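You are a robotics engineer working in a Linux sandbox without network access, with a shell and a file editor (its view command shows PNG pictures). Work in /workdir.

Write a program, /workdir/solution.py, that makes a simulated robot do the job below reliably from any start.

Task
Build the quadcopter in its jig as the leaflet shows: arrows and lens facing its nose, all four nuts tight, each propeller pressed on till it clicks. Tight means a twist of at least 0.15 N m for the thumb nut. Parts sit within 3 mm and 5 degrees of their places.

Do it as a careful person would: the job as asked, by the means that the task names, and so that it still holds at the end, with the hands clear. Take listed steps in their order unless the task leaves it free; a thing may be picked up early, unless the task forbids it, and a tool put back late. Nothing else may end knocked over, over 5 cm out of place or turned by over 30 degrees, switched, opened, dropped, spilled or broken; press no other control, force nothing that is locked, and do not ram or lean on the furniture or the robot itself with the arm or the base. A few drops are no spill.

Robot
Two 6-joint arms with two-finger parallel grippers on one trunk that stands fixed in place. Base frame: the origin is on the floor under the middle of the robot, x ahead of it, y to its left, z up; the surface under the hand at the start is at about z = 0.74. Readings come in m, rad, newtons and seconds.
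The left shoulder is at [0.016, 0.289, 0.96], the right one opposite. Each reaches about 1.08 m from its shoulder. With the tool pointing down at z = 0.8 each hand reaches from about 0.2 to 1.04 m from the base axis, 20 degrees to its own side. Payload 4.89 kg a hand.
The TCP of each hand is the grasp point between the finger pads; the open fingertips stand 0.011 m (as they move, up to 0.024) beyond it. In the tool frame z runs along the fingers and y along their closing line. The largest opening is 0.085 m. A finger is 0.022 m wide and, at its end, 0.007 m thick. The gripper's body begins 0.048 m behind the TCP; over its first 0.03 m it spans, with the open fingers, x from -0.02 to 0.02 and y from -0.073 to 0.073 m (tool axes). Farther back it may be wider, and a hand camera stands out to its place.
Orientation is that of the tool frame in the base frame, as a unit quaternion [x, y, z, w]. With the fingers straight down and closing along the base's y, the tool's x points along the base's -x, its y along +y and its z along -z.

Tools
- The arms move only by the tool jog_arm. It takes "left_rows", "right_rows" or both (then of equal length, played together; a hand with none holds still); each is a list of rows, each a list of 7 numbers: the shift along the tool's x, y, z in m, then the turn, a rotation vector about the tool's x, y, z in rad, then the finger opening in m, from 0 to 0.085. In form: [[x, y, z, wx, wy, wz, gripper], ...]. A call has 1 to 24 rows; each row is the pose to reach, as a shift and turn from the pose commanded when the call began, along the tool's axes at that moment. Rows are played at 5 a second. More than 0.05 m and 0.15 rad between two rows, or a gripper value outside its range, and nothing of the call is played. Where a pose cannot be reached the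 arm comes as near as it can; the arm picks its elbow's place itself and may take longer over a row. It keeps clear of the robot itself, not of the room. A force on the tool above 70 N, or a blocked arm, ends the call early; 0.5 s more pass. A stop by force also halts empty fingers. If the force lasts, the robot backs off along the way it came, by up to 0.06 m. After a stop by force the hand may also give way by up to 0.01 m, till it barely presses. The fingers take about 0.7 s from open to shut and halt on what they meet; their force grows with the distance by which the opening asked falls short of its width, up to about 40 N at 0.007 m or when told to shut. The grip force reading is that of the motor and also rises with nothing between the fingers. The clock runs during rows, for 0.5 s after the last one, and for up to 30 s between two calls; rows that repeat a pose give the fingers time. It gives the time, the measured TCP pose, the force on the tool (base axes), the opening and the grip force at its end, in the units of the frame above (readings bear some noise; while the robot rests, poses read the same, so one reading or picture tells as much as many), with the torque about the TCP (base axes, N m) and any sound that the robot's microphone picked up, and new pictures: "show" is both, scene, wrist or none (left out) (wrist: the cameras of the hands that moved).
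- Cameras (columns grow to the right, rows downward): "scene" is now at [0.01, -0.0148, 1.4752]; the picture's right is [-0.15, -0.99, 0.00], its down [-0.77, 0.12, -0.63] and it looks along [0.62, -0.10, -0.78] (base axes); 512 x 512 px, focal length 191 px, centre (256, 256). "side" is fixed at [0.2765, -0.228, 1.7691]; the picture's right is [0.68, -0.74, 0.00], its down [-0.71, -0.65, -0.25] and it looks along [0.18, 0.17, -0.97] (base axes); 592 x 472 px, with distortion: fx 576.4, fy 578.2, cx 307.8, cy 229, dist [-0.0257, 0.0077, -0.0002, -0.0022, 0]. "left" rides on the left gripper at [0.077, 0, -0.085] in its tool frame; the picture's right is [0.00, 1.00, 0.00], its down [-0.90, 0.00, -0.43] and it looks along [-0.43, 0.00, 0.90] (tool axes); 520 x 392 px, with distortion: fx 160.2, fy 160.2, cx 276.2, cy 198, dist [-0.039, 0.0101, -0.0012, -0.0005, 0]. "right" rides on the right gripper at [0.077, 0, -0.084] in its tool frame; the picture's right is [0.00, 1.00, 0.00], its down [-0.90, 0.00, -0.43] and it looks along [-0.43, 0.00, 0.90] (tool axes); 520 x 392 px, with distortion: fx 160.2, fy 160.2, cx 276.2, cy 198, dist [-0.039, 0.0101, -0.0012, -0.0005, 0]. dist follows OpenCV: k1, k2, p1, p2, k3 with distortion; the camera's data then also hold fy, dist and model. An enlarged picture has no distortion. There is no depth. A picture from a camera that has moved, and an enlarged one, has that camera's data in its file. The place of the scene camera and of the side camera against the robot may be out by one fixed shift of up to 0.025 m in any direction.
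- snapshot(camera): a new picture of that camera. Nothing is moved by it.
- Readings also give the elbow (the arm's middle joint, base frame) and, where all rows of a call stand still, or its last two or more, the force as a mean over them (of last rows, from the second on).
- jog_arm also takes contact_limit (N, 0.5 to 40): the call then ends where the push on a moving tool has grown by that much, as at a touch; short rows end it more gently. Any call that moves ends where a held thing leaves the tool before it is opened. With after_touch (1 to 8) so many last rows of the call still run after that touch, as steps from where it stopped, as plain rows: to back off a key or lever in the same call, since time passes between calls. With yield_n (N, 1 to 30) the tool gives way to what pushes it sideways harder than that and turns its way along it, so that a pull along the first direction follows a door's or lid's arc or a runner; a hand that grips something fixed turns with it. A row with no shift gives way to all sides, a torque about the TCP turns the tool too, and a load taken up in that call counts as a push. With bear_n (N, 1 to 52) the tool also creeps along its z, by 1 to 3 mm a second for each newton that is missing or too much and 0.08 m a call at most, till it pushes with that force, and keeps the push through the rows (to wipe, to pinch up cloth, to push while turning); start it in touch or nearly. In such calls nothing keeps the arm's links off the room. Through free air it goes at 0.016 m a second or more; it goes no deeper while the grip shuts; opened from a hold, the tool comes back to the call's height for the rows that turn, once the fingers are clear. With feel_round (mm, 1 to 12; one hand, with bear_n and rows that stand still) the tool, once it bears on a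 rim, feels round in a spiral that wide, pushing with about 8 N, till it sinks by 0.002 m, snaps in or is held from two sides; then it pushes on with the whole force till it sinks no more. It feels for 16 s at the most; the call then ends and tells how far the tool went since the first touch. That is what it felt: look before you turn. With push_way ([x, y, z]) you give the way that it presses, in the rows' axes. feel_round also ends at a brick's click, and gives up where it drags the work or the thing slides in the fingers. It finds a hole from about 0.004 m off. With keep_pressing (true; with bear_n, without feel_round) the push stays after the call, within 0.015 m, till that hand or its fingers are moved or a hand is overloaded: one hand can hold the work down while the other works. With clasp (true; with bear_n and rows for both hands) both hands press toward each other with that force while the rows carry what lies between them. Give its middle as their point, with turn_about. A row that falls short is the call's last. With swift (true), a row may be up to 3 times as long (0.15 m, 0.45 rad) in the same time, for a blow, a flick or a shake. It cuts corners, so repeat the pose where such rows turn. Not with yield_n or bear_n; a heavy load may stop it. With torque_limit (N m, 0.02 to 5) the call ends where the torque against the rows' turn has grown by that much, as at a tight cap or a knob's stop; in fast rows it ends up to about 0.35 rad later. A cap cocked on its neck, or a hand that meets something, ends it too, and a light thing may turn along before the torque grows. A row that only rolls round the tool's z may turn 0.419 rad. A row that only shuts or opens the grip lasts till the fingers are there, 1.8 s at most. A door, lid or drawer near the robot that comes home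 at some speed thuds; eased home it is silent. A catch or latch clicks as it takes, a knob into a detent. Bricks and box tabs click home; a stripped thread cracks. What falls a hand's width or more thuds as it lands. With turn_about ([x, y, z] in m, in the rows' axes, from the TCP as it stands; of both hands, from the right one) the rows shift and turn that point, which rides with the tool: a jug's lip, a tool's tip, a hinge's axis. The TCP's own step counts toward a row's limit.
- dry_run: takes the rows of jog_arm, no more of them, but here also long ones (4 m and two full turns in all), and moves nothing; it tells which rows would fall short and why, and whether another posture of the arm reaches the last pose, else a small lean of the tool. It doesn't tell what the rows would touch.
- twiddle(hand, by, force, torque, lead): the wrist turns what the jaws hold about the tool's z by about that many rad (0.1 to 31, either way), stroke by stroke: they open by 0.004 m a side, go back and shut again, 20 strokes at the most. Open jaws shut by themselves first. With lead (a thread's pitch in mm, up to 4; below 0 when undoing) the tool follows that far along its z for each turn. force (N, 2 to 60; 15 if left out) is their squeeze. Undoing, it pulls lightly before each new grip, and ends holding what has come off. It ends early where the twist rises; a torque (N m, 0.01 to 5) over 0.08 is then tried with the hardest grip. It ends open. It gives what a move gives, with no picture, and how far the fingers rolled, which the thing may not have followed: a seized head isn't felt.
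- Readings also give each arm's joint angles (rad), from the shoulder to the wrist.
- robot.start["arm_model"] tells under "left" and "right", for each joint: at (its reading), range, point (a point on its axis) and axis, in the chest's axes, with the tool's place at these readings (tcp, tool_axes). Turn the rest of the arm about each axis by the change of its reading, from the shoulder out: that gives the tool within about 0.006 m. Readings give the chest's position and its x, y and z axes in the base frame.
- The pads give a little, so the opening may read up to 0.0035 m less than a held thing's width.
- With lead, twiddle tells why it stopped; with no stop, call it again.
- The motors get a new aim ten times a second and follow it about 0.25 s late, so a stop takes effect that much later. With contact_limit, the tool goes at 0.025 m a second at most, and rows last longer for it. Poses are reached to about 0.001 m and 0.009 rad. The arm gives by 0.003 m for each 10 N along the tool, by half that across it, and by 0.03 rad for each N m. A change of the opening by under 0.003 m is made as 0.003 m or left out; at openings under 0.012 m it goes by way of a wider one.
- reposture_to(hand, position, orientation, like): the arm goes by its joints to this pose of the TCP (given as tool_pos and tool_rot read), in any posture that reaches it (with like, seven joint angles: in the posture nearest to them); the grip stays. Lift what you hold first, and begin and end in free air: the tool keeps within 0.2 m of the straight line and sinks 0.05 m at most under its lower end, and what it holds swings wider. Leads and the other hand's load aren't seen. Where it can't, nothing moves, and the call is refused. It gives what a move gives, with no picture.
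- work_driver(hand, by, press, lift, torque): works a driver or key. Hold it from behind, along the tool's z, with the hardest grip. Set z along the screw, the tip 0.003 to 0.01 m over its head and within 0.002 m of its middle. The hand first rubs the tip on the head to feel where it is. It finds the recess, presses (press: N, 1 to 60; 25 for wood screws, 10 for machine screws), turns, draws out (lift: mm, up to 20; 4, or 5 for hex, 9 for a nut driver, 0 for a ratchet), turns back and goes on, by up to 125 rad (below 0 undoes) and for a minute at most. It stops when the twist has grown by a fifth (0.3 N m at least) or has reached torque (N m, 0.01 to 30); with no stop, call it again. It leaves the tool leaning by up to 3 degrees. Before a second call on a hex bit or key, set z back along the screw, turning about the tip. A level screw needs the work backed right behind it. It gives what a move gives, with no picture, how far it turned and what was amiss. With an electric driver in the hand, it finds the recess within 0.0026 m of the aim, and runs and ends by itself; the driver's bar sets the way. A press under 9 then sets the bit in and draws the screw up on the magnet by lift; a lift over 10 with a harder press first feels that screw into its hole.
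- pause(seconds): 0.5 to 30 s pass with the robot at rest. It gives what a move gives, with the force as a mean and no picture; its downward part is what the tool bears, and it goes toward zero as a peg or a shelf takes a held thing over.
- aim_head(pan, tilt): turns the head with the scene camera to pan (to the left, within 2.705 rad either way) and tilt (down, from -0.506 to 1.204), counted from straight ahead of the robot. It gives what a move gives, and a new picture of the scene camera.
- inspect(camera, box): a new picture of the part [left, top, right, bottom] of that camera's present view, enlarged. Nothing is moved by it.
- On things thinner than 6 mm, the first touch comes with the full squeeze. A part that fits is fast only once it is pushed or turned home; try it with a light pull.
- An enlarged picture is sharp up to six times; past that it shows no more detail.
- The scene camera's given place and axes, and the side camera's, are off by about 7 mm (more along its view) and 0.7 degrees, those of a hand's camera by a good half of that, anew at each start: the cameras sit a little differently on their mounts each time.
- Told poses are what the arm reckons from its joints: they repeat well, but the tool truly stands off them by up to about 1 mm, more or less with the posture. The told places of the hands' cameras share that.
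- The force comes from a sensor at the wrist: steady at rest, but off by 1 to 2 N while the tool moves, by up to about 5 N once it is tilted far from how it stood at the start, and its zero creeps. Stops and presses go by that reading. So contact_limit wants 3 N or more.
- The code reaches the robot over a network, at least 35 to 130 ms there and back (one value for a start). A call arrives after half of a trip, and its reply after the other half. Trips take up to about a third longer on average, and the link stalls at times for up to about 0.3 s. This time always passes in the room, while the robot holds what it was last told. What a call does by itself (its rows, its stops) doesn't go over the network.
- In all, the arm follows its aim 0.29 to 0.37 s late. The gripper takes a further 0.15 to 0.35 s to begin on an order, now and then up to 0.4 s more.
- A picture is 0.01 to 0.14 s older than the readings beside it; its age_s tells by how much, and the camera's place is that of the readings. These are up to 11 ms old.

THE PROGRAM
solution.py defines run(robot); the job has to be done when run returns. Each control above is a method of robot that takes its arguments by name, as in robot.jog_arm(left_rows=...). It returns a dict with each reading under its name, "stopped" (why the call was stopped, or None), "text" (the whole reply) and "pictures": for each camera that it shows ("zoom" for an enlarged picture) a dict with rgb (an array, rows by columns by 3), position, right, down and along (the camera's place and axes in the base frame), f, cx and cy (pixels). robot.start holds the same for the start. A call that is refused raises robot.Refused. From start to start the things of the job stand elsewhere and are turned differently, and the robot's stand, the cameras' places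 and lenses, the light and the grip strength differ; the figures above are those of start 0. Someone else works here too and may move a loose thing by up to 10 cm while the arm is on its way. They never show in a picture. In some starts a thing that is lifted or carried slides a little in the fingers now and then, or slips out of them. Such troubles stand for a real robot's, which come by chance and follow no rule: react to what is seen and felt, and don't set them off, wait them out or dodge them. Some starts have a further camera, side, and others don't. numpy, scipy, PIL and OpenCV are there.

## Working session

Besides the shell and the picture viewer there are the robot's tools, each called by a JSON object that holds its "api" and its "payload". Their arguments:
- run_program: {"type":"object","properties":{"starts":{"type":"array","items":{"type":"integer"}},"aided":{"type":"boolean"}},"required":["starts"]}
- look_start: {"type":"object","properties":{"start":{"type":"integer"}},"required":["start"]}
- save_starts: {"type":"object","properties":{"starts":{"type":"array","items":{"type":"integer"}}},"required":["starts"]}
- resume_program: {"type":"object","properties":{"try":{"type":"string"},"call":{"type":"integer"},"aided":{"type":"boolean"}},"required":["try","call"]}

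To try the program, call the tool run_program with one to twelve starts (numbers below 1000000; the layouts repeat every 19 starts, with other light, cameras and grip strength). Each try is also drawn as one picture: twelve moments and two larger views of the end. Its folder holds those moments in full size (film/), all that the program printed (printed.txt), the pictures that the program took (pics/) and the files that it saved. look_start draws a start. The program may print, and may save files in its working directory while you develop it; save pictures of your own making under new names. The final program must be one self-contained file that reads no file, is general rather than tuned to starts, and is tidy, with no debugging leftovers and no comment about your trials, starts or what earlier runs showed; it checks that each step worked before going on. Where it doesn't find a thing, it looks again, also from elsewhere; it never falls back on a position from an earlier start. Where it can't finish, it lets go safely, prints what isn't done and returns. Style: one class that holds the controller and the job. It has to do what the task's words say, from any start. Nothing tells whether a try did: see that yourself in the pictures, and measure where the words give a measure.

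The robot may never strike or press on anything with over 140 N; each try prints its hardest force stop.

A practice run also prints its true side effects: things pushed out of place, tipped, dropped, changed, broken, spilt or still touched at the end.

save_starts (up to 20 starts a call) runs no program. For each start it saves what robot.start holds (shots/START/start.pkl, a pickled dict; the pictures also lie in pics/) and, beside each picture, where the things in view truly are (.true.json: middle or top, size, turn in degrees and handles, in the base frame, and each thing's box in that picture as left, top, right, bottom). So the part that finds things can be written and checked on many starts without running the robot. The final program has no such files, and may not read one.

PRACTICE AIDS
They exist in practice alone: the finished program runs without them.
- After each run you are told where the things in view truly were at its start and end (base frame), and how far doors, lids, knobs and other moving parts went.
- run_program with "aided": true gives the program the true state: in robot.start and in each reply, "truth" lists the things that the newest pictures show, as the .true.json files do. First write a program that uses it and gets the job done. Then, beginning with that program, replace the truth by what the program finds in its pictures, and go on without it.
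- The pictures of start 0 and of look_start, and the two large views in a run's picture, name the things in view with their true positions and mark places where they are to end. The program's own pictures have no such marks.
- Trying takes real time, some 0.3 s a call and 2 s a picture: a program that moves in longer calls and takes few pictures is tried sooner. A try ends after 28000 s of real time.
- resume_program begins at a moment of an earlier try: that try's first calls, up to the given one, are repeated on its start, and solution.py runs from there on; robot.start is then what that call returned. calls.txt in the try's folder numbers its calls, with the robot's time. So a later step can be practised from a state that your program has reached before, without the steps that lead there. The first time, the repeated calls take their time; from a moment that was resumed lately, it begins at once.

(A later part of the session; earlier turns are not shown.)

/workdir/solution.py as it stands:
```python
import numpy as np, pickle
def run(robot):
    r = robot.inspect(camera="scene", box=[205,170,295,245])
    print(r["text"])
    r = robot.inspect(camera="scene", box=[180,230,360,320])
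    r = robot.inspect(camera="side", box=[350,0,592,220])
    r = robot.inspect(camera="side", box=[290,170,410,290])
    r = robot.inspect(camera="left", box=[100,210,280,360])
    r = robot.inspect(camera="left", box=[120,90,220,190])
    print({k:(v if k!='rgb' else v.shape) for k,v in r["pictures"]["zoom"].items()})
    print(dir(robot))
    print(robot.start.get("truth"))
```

View /workdir/runs/002_start0/pics/001_zoom.png

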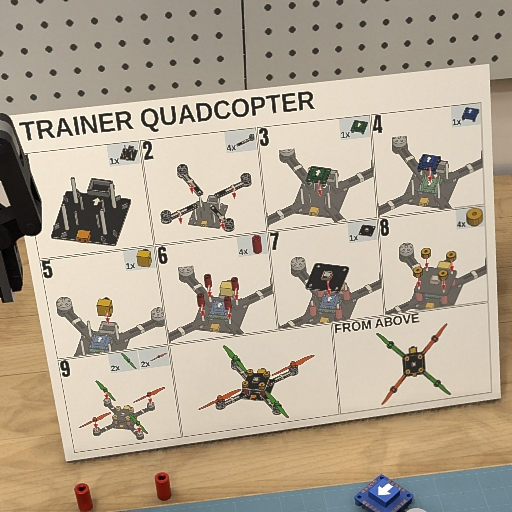

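View /workdir/runs/002_start0/pics/002_zoom.png

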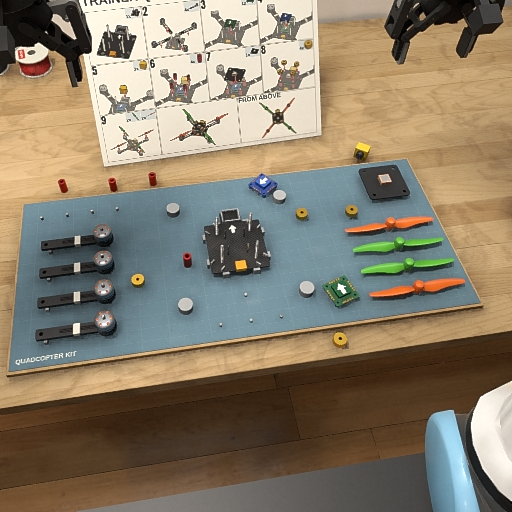

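View /workdir/runs/002_start0/pics/003_zoom.png

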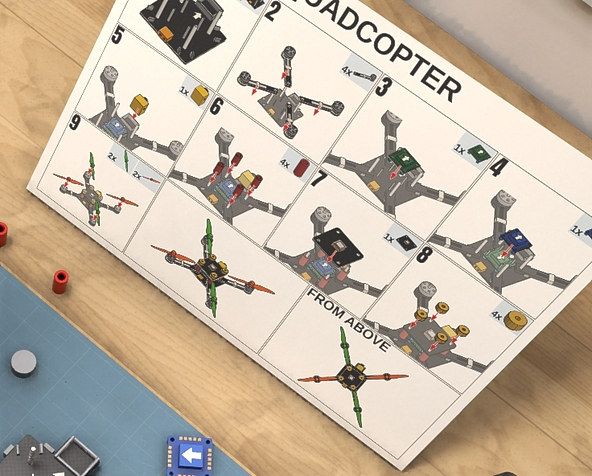

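View /workdir/runs/002_start0/pics/004_zoom.png

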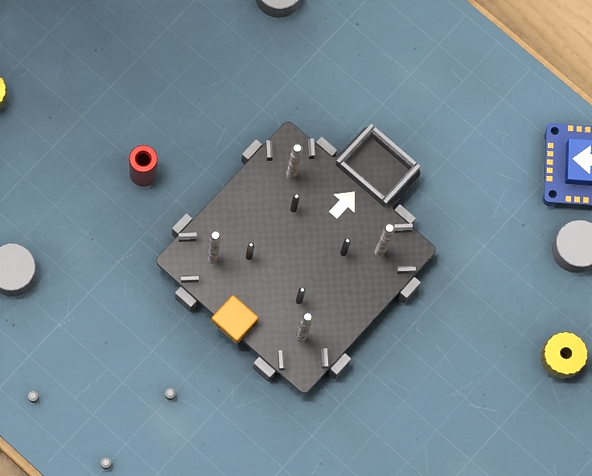

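View /workdir/runs/002_start0/film.png

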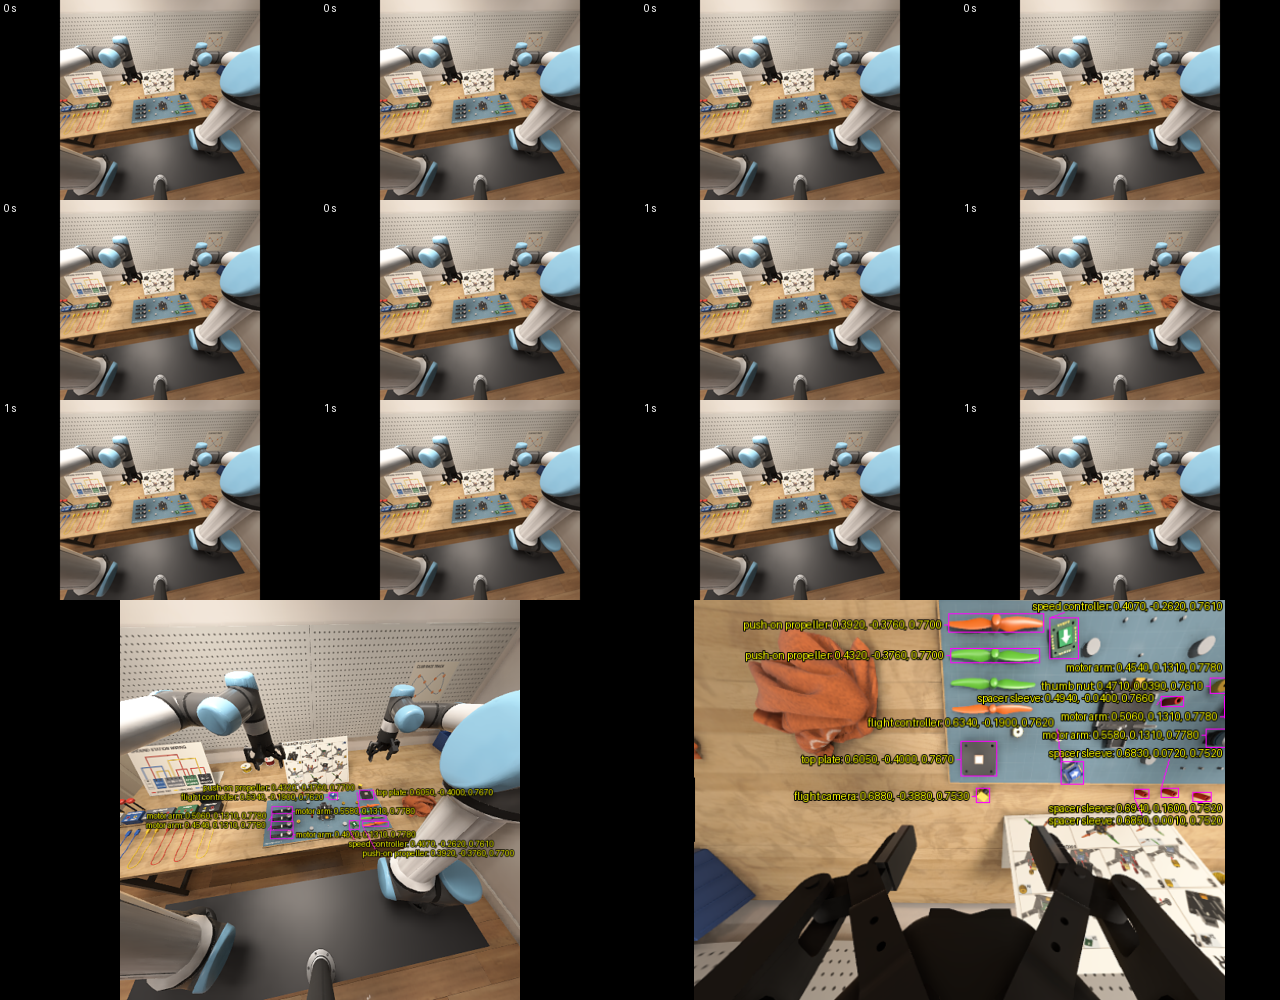

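```bash
cd /workdir && python3 - <<'EOF'
import json,glob,pickle
for s in range(19):
    names={}
    for f in glob.glob(f'/workdir/shots/{s}/pics/*.true.json'):
        for t in json.load(open(f))['things']:
            names[(t['name'],tuple(t['centre']))]=t
    d=pickle.load(open(f'shots/{s}/start.pkl','rb'))
    print('---',s,list(d['pictures']),'L',d['left_tool_pos'],d['left_tool_rot'],'R',d['right_tool_pos'],d['right_tool_rot'],d['head pan, tilt'],d['chest position'], 'f',d['pictures']['left']['f'],d['pictures']['left']['rgb'].shape,d['pictures']['scene']['f'])
    out=[]
    for k in sorted(names):
        t=names[k]
        if k[0] in('push-on propeller',): continue
        if k[0]=='motor arm' and any(o.startswith('mot') for o in out): continue
        out.append(f"{k[0][:3]+k[0].split()[-1][:3]} {k[1][0]:.3f},{k[1][1]:.3f},{k[1][2]:.3f} y{t['yaw']:.0f}"+(f" T{t['tilt']}" if t['tilt'] else ''))
    print('  ','; '.join(out))
EOF
```

```text
--- 0 ['scene', 'right', 'left', 'side'] L [0.5485, 0.1149, 1.0936] [0.0, 1.0, 0.0, 0.0] R [0.6122, -0.4088, 1.0276] [0.0, 1.0, 0.002, -0.001] [-0.154, 0.888] [-0.0001, 0.0, 0.9602] f 160.2 (392, 520, 3) 191.4
   flicam 0.688,-0.388,0.753 y52; flicon 0.634,-0.190,0.762 y38; motarm 0.402,0.131,0.778 y-90; spasle 0.494,-0.040,0.766 y149; spasle 0.683,0.072,0.752 y150; spasle 0.685,0.001,0.752 y-56; spasle 0.694,0.160,0.752 y-63; specon 0.407,-0.262,0.761 y-73; thunut 0.336,-0.241,0.747 y-122; thunut 0.471,0.039,0.761 y-77; toppla 0.605,-0.400,0.767 y-90
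--- 1 ['scene', 'right', 'left', 'side'] L [0.6323, 0.2595, 1.0258] [0.0, 1.0, 0.0, 0.0] R [0.7048, -0.3298, 1.0278] [0.0, 1.0, 0.0, 0.0] [-0.07, 1.143] [-0.0, 0.0001, 0.96] f 160.2 (392, 520, 3) 241.5
   flicam 0.672,0.056,0.753 y-58 T180; flicon 0.607,-0.074,0.762 y-77; motarm 0.352,0.231,0.778 y-90; spasle 0.292,0.239,0.752 y44; spasle 0.553,-0.012,0.766 y-45; spasle 0.590,0.144,0.766 y-21; spasle 0.605,-0.141,0.766 y-69; specon 0.531,-0.395,0.754 y-138 T16; thunut 0.290,-0.279,0.750 y-89 T90; thunut 0.379,0.031,0.761 y135; toppla 0.555,-0.300,0.767 y-90
--- 2 ['scene', 'right', 'left', 'side'] L [0.6172, 0.4723, 1.0828] [0.0, 1.0, 0.0, 0.0] R [0.5576, -0.0597, 1.0598] [0.0, 1.0, 0.0, 0.0] [-0.012, 0.942] [-0.0002, 0.0001, 0.9601] f 160.2 (392, 520, 3) 246.3
   flicam 0.624,0.065,0.767 y75; flicon 0.676,-0.115,0.756 y140 T19; motarm 0.402,0.281,0.778 y-90; spasle 0.587,0.404,0.752 y-112; spasle 0.660,0.192,0.766 y-152; spasle 0.676,0.031,0.752 y56; spasle 0.685,0.268,0.752 y-88; specon 0.567,-0.066,0.761 y-146; thunut 0.339,-0.090,0.747 y75; thunut 0.357,0.336,0.761 y150; toppla 0.605,-0.250,0.767 y-90
--- 3 ['scene', 'right', 'left', 'side'] L [0.5728, 0.1706, 1.0083] [0.0, 1.0, 0.0, 0.0] R [0.5307, -0.3703, 1.103] [0.0, 1.0, 0.0, 0.0] [-0.075, 1.075] [0.0, -0.0, 0.9598] f 160.2 (392, 520, 3) 257.7
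   flicam 0.604,0.059,0.767 y-153; flicon 0.697,-0.356,0.748 y-119; motarm 0.402,0.181,0.778 y-90; spasle 0.563,0.287,0.752 y-28; spasle 0.600,-0.109,0.766 y-83; spasle 0.674,-0.173,0.752 y62; spasle 0.683,0.201,0.746 y-97 T90; specon 0.582,-0.270,0.761 y-92; thunut 0.372,-0.176,0.761 y-38; thunut 0.437,-0.181,0.761 y73; toppla 0.605,-0.350,0.767 y-90
--- 4 ['scene', 'right', 'left', 'side'] L [0.6749, 0.2697, 1.019] [0.0, 1.0, 0.0, 0.0] R [0.5842, -0.2578, 1.0458] [0.0, 1.0, 0.0, 0.0] [-0.209, 0.963] [0.0001, -0.0001, 0.9601] f 160.2 (392, 520, 3) 258.4
   flicam 0.665,0.155,0.753 y-23; flicon 0.613,-0.185,0.762 y130; motarm 0.352,0.131,0.778 y-90; spasle 0.573,0.003,0.766 y-142; spasle 0.602,0.248,0.752 y-26; spasle 0.611,-0.021,0.766 y175; spasle 0.630,-0.258,0.752 y17; specon 0.500,-0.255,0.761 y97; thunut 0.357,0.002,0.761 y168; thunut 0.379,-0.165,0.761 y36; toppla 0.555,-0.400,0.767 y-90
--- 5 ['scene', 'right', 'left', 'side'] L [0.528, 0.1873, 1.0811] [-0.001, 1.0, 0.0, 0.0] R [0.6538, -0.2895, 1.048] [-0.001, 1.0, 0.0, 0.0] [-0.162, 0.97] [-0.0001, 0.0001, 0.9598] f 160.2 (392, 520, 3) 218.6
   flicam 0.596,-0.178,0.767 y-79; flicon 0.661,-0.317,0.748 y-106; motarm 0.352,0.181,0.778 y-90; spasle 0.493,0.006,0.766 y-135; spasle 0.594,-0.074,0.766 y3; spasle 0.608,0.024,0.766 y-60; spasle 0.624,0.239,0.752 y-112; specon 0.507,-0.198,0.761 y155; thunut 0.366,-0.098,0.761 y100; thunut 0.397,0.060,0.761 y158; toppla 0.555,-0.350,0.767 y-90
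--- 6 ['scene', 'right', 'left', 'side'] L [0.5049, 0.245, 1.0647] [-0.001, 1.0, 0.0, 0.0] R [0.5217, -0.2048, 1.0586] [0.0, 1.0, 0.0, -0.001] [-0.086, 0.977] [-0.0001, -0.0001, 0.9599] f 160.2 (392, 520, 3) 219.3
   flicam 0.659,-0.103,0.767 y21; flicon 0.645,0.019,0.762 y-177; motarm 0.402,0.231,0.778 y-90; spasle 0.342,0.151,0.752 y-46; spasle 0.592,0.265,0.766 y-90; spasle 0.603,0.127,0.766 y-97; spasle 0.639,0.242,0.766 y-151; specon 0.381,-0.158,0.761 y-139; thunut 0.326,0.015,0.747 y-175; thunut 0.551,0.142,0.761 y53; toppla 0.605,-0.300,0.767 y-90
--- 7 ['scene', 'right', 'left', 'side'] L [0.5682, 0.4846, 1.0872] [0.0, 1.0, 0.0, 0.0] R [0.5555, -0.0764, 1.0263] [0.0, 1.0, 0.0, 0.0] [0.058, 1.129] [0.0001, 0.0001, 0.9599] f 160.2 (392, 520, 3) 253.2
   flicam 0.640,-0.003,0.752 y-63 T90; flicon 0.644,-0.266,0.748 y-56; motarm 0.352,0.281,0.778 y-90; spasle 0.439,0.361,0.766 y6; spasle 0.541,0.144,0.766 y149; spasle 0.602,0.202,0.766 y-12; spasle 0.605,0.264,0.766 y76; specon 0.403,-0.069,0.761 y144; thunut 0.381,0.060,0.761 y131; thunut 0.456,0.196,0.761 y-74; toppla 0.555,-0.250,0.767 y-90
--- 8 ['scene', 'right', 'left', 'side'] L [0.5476, 0.3837, 1.0866] [0.0, 1.0, 0.0, 0.0] R [0.5348, -0.1681, 1.0533] [0.0, 1.0, 0.0, 0.0] [0.038, 0.85] [-0.0, 0.0001, 0.96] f 160.2 (392, 520, 3) 254.0
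   flicam 0.673,0.116,0.767 y111; flicon 0.756,-0.294,0.748 y-41; motarm 0.452,0.231,0.778 y-90; spasle 0.645,-0.095,0.766 y134; spasle 0.722,-0.088,0.752 y41; spasle 0.731,0.325,0.752 y13; spasle 0.742,0.239,0.752 y-67; specon 0.545,-0.119,0.761 y125; thunut 0.368,0.106,0.747 y-7 T180; thunut 0.621,0.057,0.761 y-174; toppla 0.655,-0.300,0.767 y-90
--- 9 ['scene', 'right', 'left', 'side'] L [0.5967, 0.1935, 1.1012] [0.001, 1.0, 0.0, 0.0] R [0.6191, -0.4143, 1.0883] [0.0, 1.0, 0.0, -0.001] [-0.164, 1.082] [-0.0, 0.0002, 0.9601] f 160.2 (392, 520, 3) 242.8
   flicam 0.679,-0.142,0.753 y20; flicon 0.669,-0.220,0.756 y5 T27; motarm 0.402,0.181,0.778 y-90; spasle 0.427,0.089,0.766 y101; spasle 0.616,-0.188,0.766 y-94; spasle 0.619,0.082,0.766 y108; spasle 0.631,0.050,0.766 y86; specon 0.506,-0.164,0.761 y-140; thunut 0.337,0.192,0.747 y51; thunut 0.402,-0.206,0.761 y177; toppla 0.605,-0.350,0.767 y-90
--- 10 ['scene', 'right', 'left', 'side'] L [0.574, 0.3306, 1.0329] [0.0, 1.0, 0.0, 0.0] R [0.6276, -0.2111, 1.0781] [0.001, 1.0, -0.001, 0.001] [-0.141, 0.962] [0.0001, 0.0001, 0.9601] f 160.2 (392, 520, 3) 245.3
   flicam 0.624,0.024,0.767 y141; flicon 0.644,-0.142,0.762 y150; motarm 0.402,0.181,0.778 y-90; spasle 0.358,0.075,0.766 y-146; spasle 0.592,0.087,0.766 y53; spasle 0.599,-0.030,0.766 y-97; spasle 0.682,0.009,0.752 y136; specon 0.573,-0.206,0.761 y155; thunut 0.493,0.053,0.761 y81; thunut 0.584,-0.144,0.761 y-113; toppla 0.605,-0.350,0.767 y-90
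--- 11 ['scene', 'right', 'left', 'side'] L [0.4945, 0.3422, 1.1023] [0.0, 1.0, 0.0, 0.0] R [0.5508, -0.1052, 1.0667] [-0.002, 1.0, -0.002, 0.001] [0.138, 1.007] [0.0, -0.0, 0.9601] f 160.2 (392, 520, 3) 243.0
   flicam 0.702,-0.034,0.752 y-86 T90; flicon 0.653,-0.115,0.762 y116; motarm 0.402,0.281,0.778 y-90; spasle 0.357,0.240,0.766 y64; spasle 0.641,0.328,0.766 y-16; spasle 0.644,0.148,0.766 y-144; spasle 0.682,0.072,0.752 y-97; specon 0.459,0.152,0.761 y-165; thunut 0.333,-0.198,0.747 y-94; thunut 0.540,-0.117,0.761 y4; toppla 0.605,-0.250,0.767 y-90
--- 12 ['scene', 'right', 'left', 'side'] L [0.5258, 0.1954, 1.0717] [0.0, 1.0, 0.0, 0.0] R [0.6565, -0.3161, 1.0252] [0.0, 1.0, 0.0, 0.0] [-0.283, 1.049] [0.0001, 0.0, 0.96] f 160.2 (392, 520, 3) 261.0
   flicam 0.529,-0.185,0.767 y-1; flicon 0.577,-0.300,0.756 y-66 T26; motarm 0.302,0.131,0.778 y-90; spasle 0.501,0.042,0.766 y-48; spasle 0.549,-0.023,0.766 y36; spasle 0.577,-0.056,0.752 y25; spasle 0.578,0.183,0.746 y-91 T90; specon 0.441,-0.247,0.761 y-96; thunut 0.246,-0.311,0.749 y-127 T48; thunut 0.283,0.030,0.761 y134; toppla 0.505,-0.400,0.767 y-90
--- 13 ['scene', 'right', 'left', 'side'] L [0.5504, 0.1068, 1.0024] [0.0, 1.0, 0.0, 0.0] R [0.6133, -0.4204, 1.0925] [0.0, 1.0, 0.0, 0.0] [-0.208, 0.937] [0.0, -0.0001, 0.96] f 160.2 (392, 520, 3) 227.7
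   flicam 0.591,0.019,0.767 y12; flicon 0.670,-0.165,0.760 y-133 T32; motarm 0.402,0.131,0.778 y-90; spasle 0.537,0.048,0.766 y159; spasle 0.679,-0.090,0.752 y135; spasle 0.680,-0.023,0.752 y6; spasle 0.684,0.182,0.752 y28; specon 0.476,-0.223,0.761 y59; thunut 0.342,-0.265,0.747 y144; thunut 0.589,-0.248,0.761 y156; toppla 0.605,-0.400,0.767 y-90
--- 14 ['scene', 'right', 'left', 'side'] L [0.5211, 0.4213, 1.013] [0.0, 1.0, 0.0, 0.001] R [0.5571, -0.0613, 1.0653] [0.0, 1.0, 0.0, 0.0] [0.154, 1.175] [-0.0, -0.0001, 0.96] f 160.2 (392, 520, 3) 198.1
   flicam 0.585,-0.024,0.767 y-15; flicon 0.639,-0.220,0.752 y68 T8; motarm 0.352,0.281,0.778 y-90; spasle 0.541,0.152,0.766 y111; spasle 0.582,0.362,0.766 y-153; spasle 0.604,0.261,0.766 y94; spasle 0.628,0.337,0.746 y-88 T90; specon 0.433,0.126,0.761 y-136; thunut 0.279,-0.089,0.747 y-30; thunut 0.498,-0.137,0.761 y129; toppla 0.555,-0.250,0.767 y-90
--- 15 ['scene', 'right', 'left', 'side'] L [0.5005, 0.3526, 1.0635] [0.0, 1.0, 0.0, 0.0] R [0.6251, -0.1499, 1.0391] [-0.001, 1.0, 0.001, 0.0] [-0.038, 0.913] [-0.0001, -0.0, 0.9601] f 160.2 (392, 520, 3) 200.1
   flicam 0.614,-0.109,0.767 y-78; flicon 0.663,-0.093,0.757 y-9 T27; motarm 0.402,0.281,0.778 y-90; spasle 0.470,0.199,0.766 y-141; spasle 0.664,0.172,0.766 y148; spasle 0.680,0.337,0.746 y96 T90; spasle 0.687,-0.042,0.752 y-70; specon 0.578,-0.340,0.755 y23 T19; thunut 0.335,0.279,0.747 y178; thunut 0.356,0.210,0.761 y-177; toppla 0.605,-0.250,0.767 y-90
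--- 16 ['scene', 'right', 'left', 'side'] L [0.6601, 0.3525, 1.076] [0.0, 1.0, 0.0, 0.0] R [0.5284, -0.1862, 1.0915] [0.0, 1.0, 0.0, 0.0] [-0.031, 0.969] [-0.0001, 0.0001, 0.9599] f 160.2 (392, 520, 3) 245.1
   flicam 0.521,-0.091,0.767 y-104; flicon 0.566,-0.155,0.757 y112 T28; motarm 0.302,0.231,0.778 y-90; spasle 0.421,0.352,0.752 y-169; spasle 0.493,0.046,0.766 y15; spasle 0.542,0.081,0.766 y173; spasle 0.591,0.166,0.752 y106; specon 0.346,-0.148,0.761 y-153; thunut 0.227,0.027,0.747 y112; thunut 0.313,0.096,0.761 y142; toppla 0.505,-0.300,0.767 y-90
--- 17 ['scene', 'right', 'left', 'side'] L [0.6006, 0.3939, 1.0914] [-0.001, 1.0, 0.001, 0.0] R [0.5602, -0.0236, 1.0506] [0.001, 1.0, 0.0, 0.0] [0.194, 1.009] [0.0, -0.0, 0.9601] f 160.2 (392, 520, 3) 204.9
   flicam 0.670,-0.048,0.753 y-56 T180; flicon 0.613,0.074,0.756 y87 T27; motarm 0.352,0.331,0.778 y-90; spasle 0.597,0.217,0.766 y-12; spasle 0.609,0.412,0.766 y-108; spasle 0.632,0.142,0.746 y-89 T90; spasle 0.671,0.324,0.752 y13; specon 0.489,-0.046,0.761 y-153; thunut 0.288,0.170,0.747 y-118; thunut 0.294,-0.082,0.747 y-138; toppla 0.555,-0.200,0.767 y-90
--- 18 ['scene', 'right', 'left', 'side'] L [0.5228, 0.2033, 1.0773] [0.0, 1.0, 0.0, 0.001] R [0.5811, -0.2257, 1.0649] [0.0, 1.0, 0.0, 0.0] [0.019, 1.152] [-0.0, 0.0002, 0.9601] f 160.2 (392, 520, 3) 227.5
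   flicam 0.637,-0.027,0.752 y-135 T49; flicon 0.562,0.111,0.762 y-74; motarm 0.352,0.231,0.778 y-90; spasle 0.557,0.338,0.752 y-32; spasle 0.575,0.055,0.766 y136; spasle 0.623,0.054,0.752 y-16; spasle 0.630,0.092,0.752 y-130; specon 0.331,-0.033,0.761 y-29; thunut 0.293,-0.289,0.747 y121; thunut 0.386,-0.129,0.761 y-143; toppla 0.555,-0.300,0.767 y-90
```

```bash
mkdir -p /workdir/dev /workdir/view && cd /workdir && cat > dev/util.py <<'EOF'
import numpy as np, cv2, json, pickle, glob, os
def load_pic(base):
    d=json.load(open(base+'.json'))
    d={k:(np.array(v) if isinstance(v,list) else v) for k,v in d.items()}
    d['rgb']=cv2.imread(base+'.png')[:,:,::-1].copy()
    return d
def project(p,P):
    P=np.asarray(P,float)-p['position']
    x=P@p['right'];y=P@p['down'];z=P@p['along']
    x=x/z;y=y/z
    if 'dist' in p:
        k1,k2,p1,p2,k3=p['dist'];r2=x*x+y*y
        a=1+k1*r2+k2*r2**2+k3*r2**3
        x,y=x*a+2*p1*x*y+p2*(r2+2*x*x),y*a+p1*(r2+2*y*y)+2*p2*x*y
    return np.stack([p['f']*x+p['cx'],p.get('fy',p['f'])*y+p['cy']],-1)
def rect(p,x0,x1,y0,y1,z,res):
    xs=np.arange(x1,x0,-res);ys=np.arange(y1,y0,-res)
    X,Y=np.meshgrid(xs,ys,indexing='ij')
    uv=project(p,np.stack([X,Y,np.full_like(X,z)],-1)).astype(np.float32)
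    return cv2.remap(p['rgb'],uv[...,0]-.5,uv[...,1]-.5,cv2.INTER_CUBIC)
def save(name,im): cv2.imwrite(name,np.ascontiguousarray(im[:,:,::-1]))
def montage(ims,cols,labels=None):
    h=max(i.shape[0] for i in ims);w=max(i.shape[1] for i in ims)
    rows=(len(ims)+cols-1)//cols
    M=np.zeros((rows*h,cols*w,3),np.uint8)
    for k,i in enumerate(ims):
        r,c=divmod(k,cols);M[r*h:r*h+i.shape[0],c*w:c*w+i.shape[1]]=i
        if labels is not None:
            cv2.putText(M,str(labels[k]),(c*w+3,r*h+14),0,0.5,(0,0,0),3);cv2.putText(M,str(labels[k]),(c*w+3,r*h+14),0,0.5,(255,255,0),1)
    return M
def truth(s):
    names={}
    for f in glob.glob(f'/workdir/shots/{s}/pics/*.true.json'):
        for t in json.load(open(f))['things']:
            names[(t['name'],tuple(t['centre']))]=t
    return list(names.values())
EOF
python3 - <<'EOF'
import sys;sys.path.insert(0,'dev')
from util import *
ims=[]
for s in range(19):
    d=pickle.load(open(f'shots/{s}/start.pkl','rb'))
    tp=[t for t in truth(s) if t['name']=='top plate'][0]['centre']
    cx,cy=tp[0]-0.105,tp[1]+0.28
    ims.append(rect(d['pictures']['side'],cx-0.24,cx+0.36,cy-0.45,cy+0.45,0.755,0.0017))
save('view/m1.png',montage(ims[:9],3,range(9)))
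save('view/m2.png',montage(ims[9:],3,range(9,19)))
EOF
```

```text
(no output)
```

View /workdir/view/m1.png

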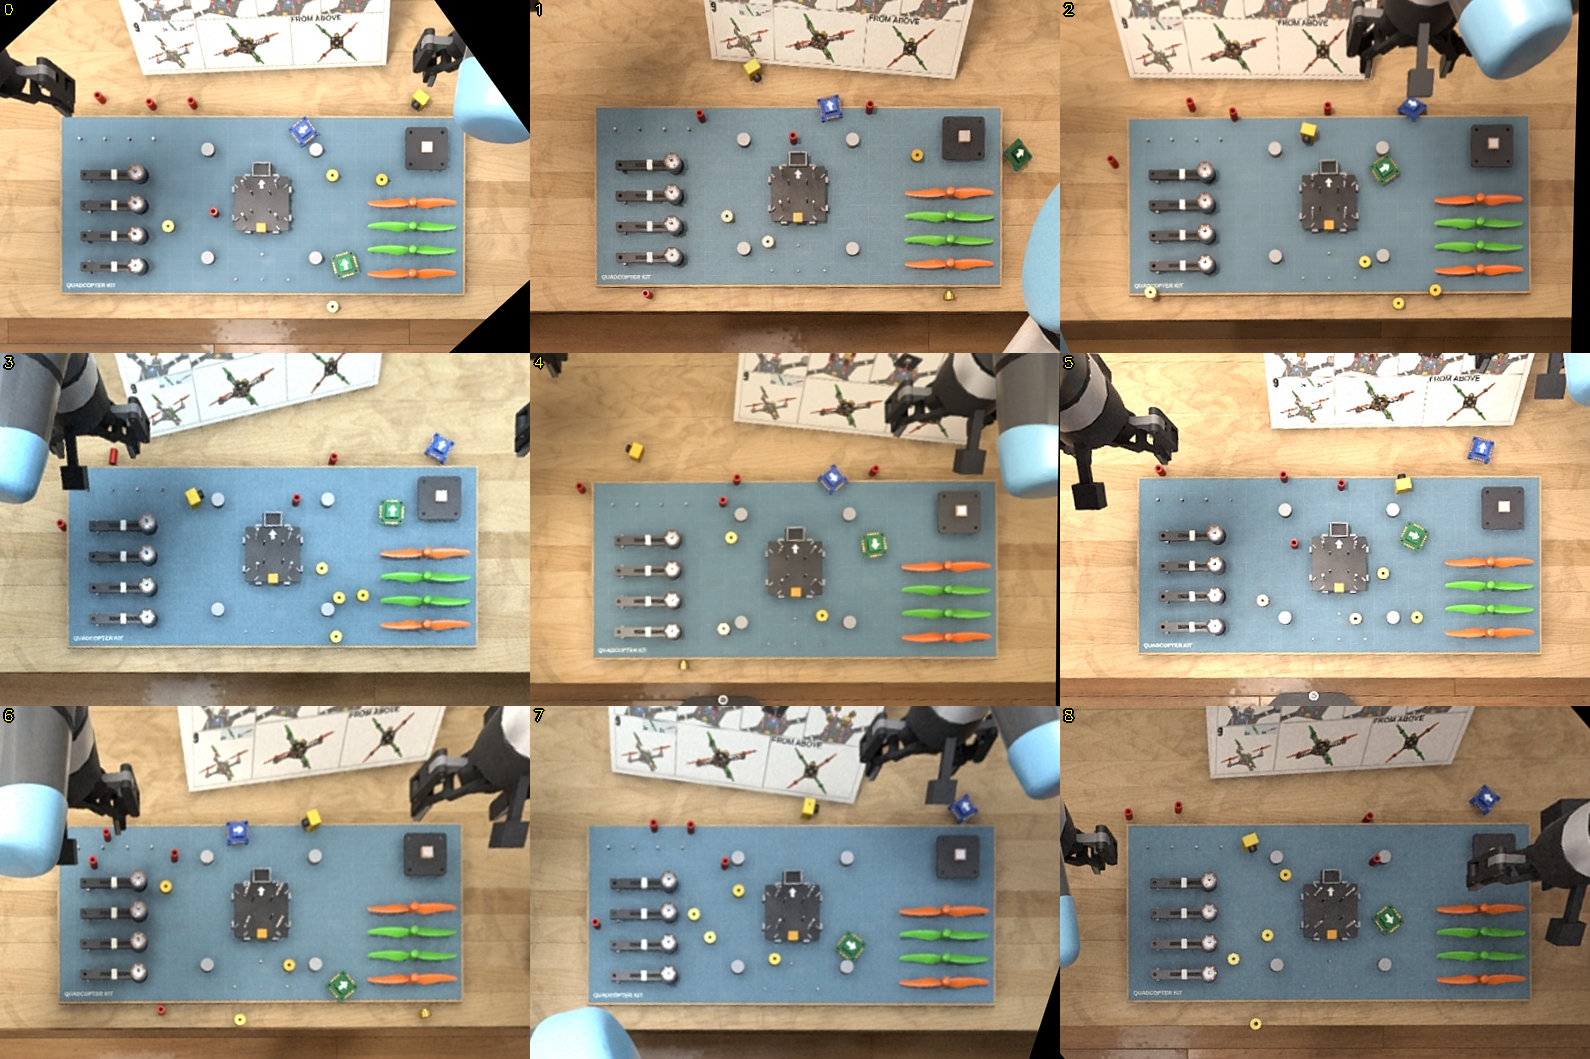

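View /workdir/view/m2.png

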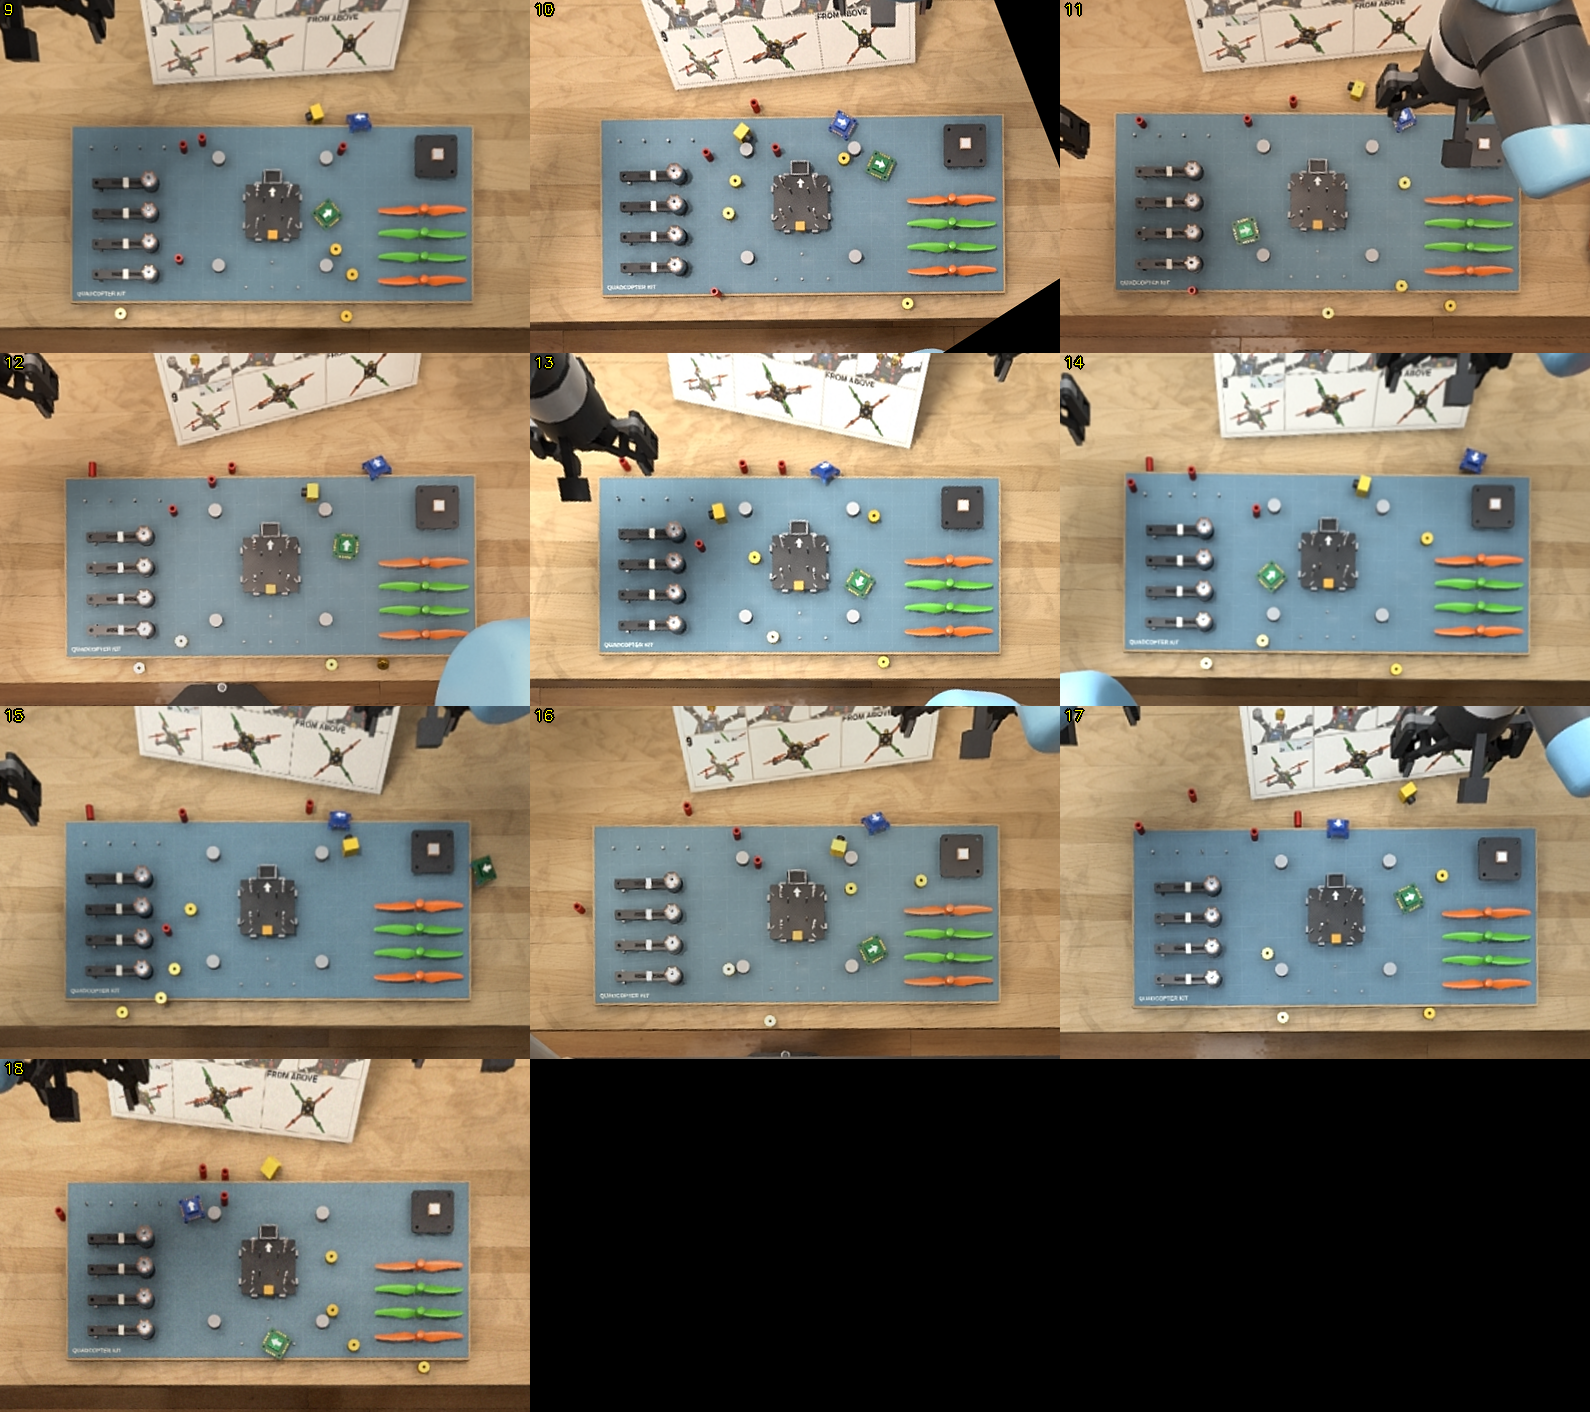

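```bash
cd /workdir && cat > dev/base.py <<'EOF'
import numpy as np, cv2, pickle
from scipy.spatial.transform import Rotation as Rot
DOWN=np.array([[-1.,0,0],[0,1,0],[0,0,-1]])
def rz(a): return Rot.from_rotvec([0,0,a]).as_matrix()
def rv(v): return Rot.from_rotvec(v).as_matrix()
def down(yaw=0.): return rz(yaw)@DOWN
class Dev:
    def __init__(s,robot):
        s.robot=robot; s.st=dict(robot.start); s.grip={h:min(0.085,robot.start[h+'_gripper_width']) for h in('left','right')}
        s.log=[]
    def call(s,name,**k):
        r=getattr(s.robot,name)(**k); s.st.update(r); s.last=r; return r
    def pos(s,h): return np.array(s.st[h+'_tool_pos'])
    def rot(s,h): return Rot.from_quat(s.st[h+'_tool_rot']).as_matrix()
    def move(s,h,p=None,R=None,grip=None,step=0.04,astep=0.14,hold=0,**k):
        if grip is not None: s.grip[h]=grip
        p0,R0=s.pos(h),s.rot(h)
        p=p0 if p is None else np.array(p,float); R=R0 if R is None else R
        while True:
            p0,R0=s.pos(h),s.rot(h)
            d=R0.T@(p-p0); w=Rot.from_matrix(R0.T@R).as_rotvec()
            n=int(max(1,np.ceil(np.linalg.norm(d)/step),np.ceil(np.linalg.norm(w)/astep)))
            rows=[[*(d*i/n),*(w*i/n),s.grip[h]] for i in range(1,min(n,24-hold)+1)]
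            rows+=[rows[-1]]*hold
            r=s.call('jog_arm',**{h+'_rows':[[float(x) for x in q] for q in rows]},**k)
            if n<=24-hold or r['stopped']: return r
    def shift(s,h,d,w=(0,0,0),grip=None,n=1,hold=0,**k):
        if grip is not None: s.grip[h]=grip
        R0=s.rot(h); d=R0.T@np.array(d,float); w=R0.T@np.array(w,float)
        rows=[[*(d*i/n),*(w*i/n),s.grip[h]] for i in range(1,n+1)]
        rows+=[rows[-1]]*hold
        return s.call('jog_arm',**{h+'_rows':[[float(x) for x in q] for q in rows]},**k)
    def cam(s,h):
        R=s.rot(h);p=s.pos(h)
        return dict(position=p+R@[0.077,0,-0.085],right=R@[0,1,0],down=R@[-.9026,0,-.4306],along=R@[-.4306,0,.9026],f=160.2,cx=276.2,cy=198.)
    def px(s,c,P):
        P=np.array(P)-c['position'];return np.array([c['f']*(P@c['right'])/(P@c['along'])+c['cx'],c['f']*(P@c['down'])/(P@c['along'])+c['cy']])
    def zoom(s,h,P,half,tag=''):
        c=s.cam(h);u=s.px(c,P);z=(np.array(P)-c['position'])@c['along'];k=max(33,half*c['f']/z)
        box=[max(0,u[0]-k*1.3),max(0,u[1]-k),min(520,u[0]+k*1.3),min(392,u[1]+k)]
        r=s.call('inspect',camera=h,box=[int(b) for b in box]); z=r['pictures']['zoom']
        s.log.append(dict(tag=tag,pic=z,hand=h,pos=s.pos(h),rot=s.rot(h),width=s.st[h+'_gripper_width'],joints=s.st[h+'_joint angles']))
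        return z
    def say(s,h,tag=''):
        r=s.st
        print(tag,'t',r['time_s'],'p',r[h+'_tool_pos'],'q',r[h+'_tool_rot'],'F',r[h+'_force'],'T',r[h+'_torque'],'w',r[h+'_gripper_width'],r[h+'_gripper_force'],'stop',s.last.get('stopped'))
    def dump(s): pickle.dump(s.log,open('log.pkl','wb'))
EOF
cat > dev/e1.py <<'EOF'
def run(robot):
    d=Dev(robot)
    J=np.array([0.5,-0.12,0.765])
    r=d.move('left',[0.45,0.3,1.05],down(0)); print(r['text'])
    r=d.move('right',[0.62,-0.06,0.97],rv([0,-0.6,0])@down(0)); d.say('right')
    r=d.call('snapshot',camera='right'); print(r['text'])
    d.zoom('right',[0.8,-0.06,0.85],0.15)
    for y in (0.03,-0.05,-0.13):
        for P in ([0.84,y,0.9],[0.8,y,0.83],[0.76,y,0.77]):
            d.zoom('right',P,0.05,'leaf')
    r=d.move('right',[0.5,-0.12,0.88],down(0)); d.say('right')
    d.zoom('right',J,0.06,'jig')
    d.zoom('right',J+[0.04,0,0],0.025,'jig')
    d.zoom('right',J+[-0.03,0.03,0],0.025,'jig')
    d.zoom('right',[0.407,-0.262,0.765],0.025,'esc')
    d.move('right',[0.48,-0.12,0.86],rv([0,-0.7,0])@down(0)); d.say('right')
    d.zoom('right',J+[0,0,0.02],0.05,'jig')
    d.zoom('right',J+[-0.03,0.03,0.02],0.03,'jig')
    d.move('right',[0.5,-0.12,0.92],down(0)); d.say('right')
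    d.move('right',[0.62,-0.38,0.88],down(0)); d.say('right')
    d.zoom('right',[0.605,-0.4,0.77],0.04,'top')
    d.zoom('right',[0.688,-0.388,0.753],0.02,'cam')
    d.zoom('right',[0.512,-0.376,0.77],0.05,'prop')
    d.move('right',[0.66,-0.39,0.83],rv([0,-0.4,0])@down(0)); d.say('right')
    d.zoom('right',[0.688,-0.388,0.753],0.02,'cam')
    d.zoom('right',[0.605,-0.4,0.77],0.04,'top')
    d.move('right',[0.62,-0.2,0.86],down(0)); d.say('right')
    d.zoom('right',[0.634,-0.19,0.762],0.02,'fc')
    d.zoom('right',[0.55,-0.24,0.762],0.02,'nut')
    d.move('right',[0.38,-0.37,0.85],rv([0,-0.7,0])@down(0)); d.say('right')
    d.zoom('right',[0.392,-0.376,0.77],0.06,'prop')
    d.zoom('right',[0.392,-0.376,0.77],0.02,'prop')
    d.zoom('right',[0.336,-0.241,0.747],0.02,'nut')
    d.move('left',[0.43,0.13,0.87],down(0)); d.say('left')
    d.zoom('left',[0.402,0.131,0.778],0.05,'arm')
    d.move('left',[0.38,0.13,0.85],rv([0,-0.7,0])@down(0)); d.say('left')
    d.zoom('left',[0.402,0.131,0.778],0.05,'arm')
    d.zoom('left',[0.402,0.09,0.778],0.02,'arm')
    d.zoom('left',[0.402,0.17,0.778],0.02,'arm')
    d.zoom('left',[0.471,0.039,0.761],0.02,'nut')
    d.dump()
EOF
cat dev/base.py dev/e1.py > solution.py
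```

```text
(no output)
```

{"api": "run_program", "payload": {"starts": [0]}}

```text
start 0: the program ran to its end; ended at 25 s after 43 calls; force stops 0; side effects: none; picture: runs/003_start0/film.png
truly, at the start (base frame, m): motor arm middle [0.402, 0.131, 0.778], turned -90.0 degrees; spacer sleeve middle [0.494, -0.04, 0.766], turned 149.0 degrees; motor arm middle [0.454, 0.131, 0.778], turned -90.0 degrees; spacer sleeve middle [0.694, 0.16, 0.752], turned -63.0 degrees; motor arm middle [0.506, 0.131, 0.778], turned -90.0 degrees; spacer sleeve middle [0.685, 0.001, 0.752], turned -56.0 degrees; motor arm middle [0.558, 0.131, 0.778], turned -90.0 degrees; spacer sleeve middle [0.683, 0.072, 0.752], turned 150.0 degrees; speed controller middle [0.407, -0.262, 0.761], turned -73.0 degrees; flight controller middle [0.634, -0.19, 0.762], turned 38.0 degrees; flight camera middle [0.688, -0.388, 0.753], turned 52.0 degrees; top plate middle [0.605, -0.4, 0.767], turned -90.0 degrees; thumb nut middle [0.336, -0.241, 0.747], turned -122.0 degrees; push-on propeller middle [0.392, -0.376, 0.77], turned -90.0 degrees; thumb nut middle [0.471, 0.039, 0.761], turned -77.0 degrees; push-on propeller middle [0.432, -0.376, 0.77], turned -90.0 degrees
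truly, at the end (base frame, m): motor arm middle [0.402, 0.131, 0.778], turned -90.0 degrees; spacer sleeve middle [0.494, -0.04, 0.766], turned 149.0 degrees; motor arm middle [0.454, 0.131, 0.778], turned -90.0 degrees; spacer sleeve middle [0.694, 0.16, 0.752], turned -63.0 degrees; motor arm middle [0.506, 0.131, 0.778], turned -90.0 degrees; spacer sleeve middle [0.685, 0.001, 0.752], turned -56.0 degrees; motor arm middle [0.558, 0.131, 0.778], turned -90.0 degrees; spacer sleeve middle [0.683, 0.072, 0.752], turned 150.0 degrees; speed controller middle [0.407, -0.262, 0.761], turned -73.0 degrees; flight controller middle [0.634, -0.19, 0.762], turned 38.0 degrees; flight camera middle [0.688, -0.388, 0.753], turned 52.0 degrees; top plate middle [0.605, -0.4, 0.767], turned -90.0 degrees; thumb nut middle [0.336, -0.241, 0.747], turned -122.0 degrees; push-on propeller middle [0.392, -0.376, 0.77], turned -90.0 degrees; thumb nut middle [0.471, 0.039, 0.761], turned -77.0 degrees; push-on propeller middle [0.432, -0.376, 0.77], turned -90.0 degrees
time_s: 1.9
left_tool_pos: [0.4498, 0.3001, 1.0499]
left_tool_rot: [0.0, 1.0, -0.003, 0.001]
left_force: [0.4, -0.6, -0.1]
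left_torque: [0.07, 0.05, 0.0]
left_gripper_width: 0.0851
left_gripper_force: 0.0
left_joint angles: [-0.04, -0.236, 0.0, 2.016, 1.782, 1.566, -0.04]
left_elbow: [-0.039, 0.4089, 1.3729]
right_tool_pos: [0.6122, -0.4086, 1.0276]
right_tool_rot: [0.0, 1.0, 0.002, -0.001]
right_force: [0.9, -0.3, -0.5]
right_torque: [0.04, 0.13, 0.03]
right_gripper_width: 0.0851
right_gripper_force: 0.1
right_joint angles: [-0.225, 0.141, 0.0, 1.716, 1.855, 1.567, -0.225]
right_elbow: [0.1201, -0.4269, 1.3809]
left joints allow a turn about the tool's z of: [2.967, -2.967]
chest position: [-0.0001, 0.0, 0.9602]
chest axes: [[1.0, 0.0001, 0.0], [-0.0001, 1.0, 0.0], [0.0, 0.0, 1.0]]
head pan, tilt: [-0.154, 0.888]
 t 4.5 p [0.6205, -0.0598, 0.9703] q [0.0, 0.955, -0.001, 0.296] F [0.0, 0.4, 1.9] T [-0.05, 0.13, -0.02] w 0.0851 0.2 stop None
taken
 t 7.4 p [0.4994, -0.12, 0.8796] q [-0.002, 1.0, 0.002, 0.0] F [0.3, -0.2, -0.7] T [0.03, 0.03, 0.01] w 0.0851 0.1 stop None
 t 9.8 p [0.4805, -0.1206, 0.8602] q [0.0, 0.94, -0.002, 0.341] F [0.9, -0.1, 2.5] T [0.01, 0.3, 0.01] w 0.0851 0.1 stop None
 t 11.7 p [0.4999, -0.12, 0.9202] q [0.001, 1.0, 0.001, 0.002] F [0.3, -0.4, 0.1] T [0.05, 0.04, -0.02] w 0.0851 0.1 stop None
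 t 14.0 p [0.6193, -0.3806, 0.8798] q [0.0, 1.0, 0.001, 0.002] F [-0.5, 0.9, -0.6] T [-0.14, -0.07, 0.01] w 0.0851 0.0 stop None
 t 15.6 p [0.6601, -0.3893, 0.8301] q [0.001, 0.98, -0.001, 0.197] F [1.1, -0.3, 1.7] T [0.03, 0.23, 0.02] w 0.0851 0.0 stop None
 t 17.8 p [0.6198, -0.2007, 0.859] q [-0.001, 1.0, -0.001, -0.001] F [0.2, -0.9, -0.9] T [0.14, 0.05, 0.01] w 0.0851 0.0 stop None
 t 20.2 p [0.4357, -0.3299, 0.8523] q [-0.001, 0.964, 0.002, 0.266] F [0.2, -0.4, 1.7] T [0.04, 0.14, 0.01] w 0.0851 0.1 stop None
 t 22.7 p [0.4303, 0.1306, 0.869] q [0.0, 1.0, 0.002, -0.001] F [0.4, -0.2, -0.2] T [0.0, 0.04, 0.01] w 0.0851 0.1 stop None
 t 24.7 p [0.3794, 0.13, 0.8509] q [0.0, 0.938, -0.001, 0.345] F [-1.1, 1.6, -1.1] T [-0.22, -0.24, -0.1] w 0.0851 0.1 stop None
```

```bash
cd /workdir && cat > dev/mlog.py <<'EOF'
import sys;sys.path.insert(0,'/workdir/dev')
from util import *
L=pickle.load(open(sys.argv[1],'rb'))
idx=eval(sys.argv[2]) if len(sys.argv)>2 else range(len(L))
cols=int(sys.argv[3]) if len(sys.argv)>3 else 3
sc=float(sys.argv[4]) if len(sys.argv)>4 else 1
idx=[i for i in idx if i<len(L)]
save('/workdir/view/m.png',montage([cv2.resize(L[i]['pic']['rgb'][::-1,::-1],None,fx=sc,fy=sc,interpolation=cv2.INTER_AREA) for i in idx],cols,[f"{i} {L[i]['tag']}" for i in idx]))
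print(len(L))
EOF
ls runs/003_start0; python3 dev/mlog.py runs/003_start0/log.pkl 'range(1,10)'; cp view/m.png view/m1.png;python3 dev/mlog.py runs/003_start0/log.pkl 'range(10,22)'; cp view/m.png view/m2.png; python3 dev/mlog.py runs/003_start0/log.pkl 'range(22,34)'
```

```text
calls.txt
film
film.png
log.pkl
pics
printed.txt
solution.py
31
31
31
```

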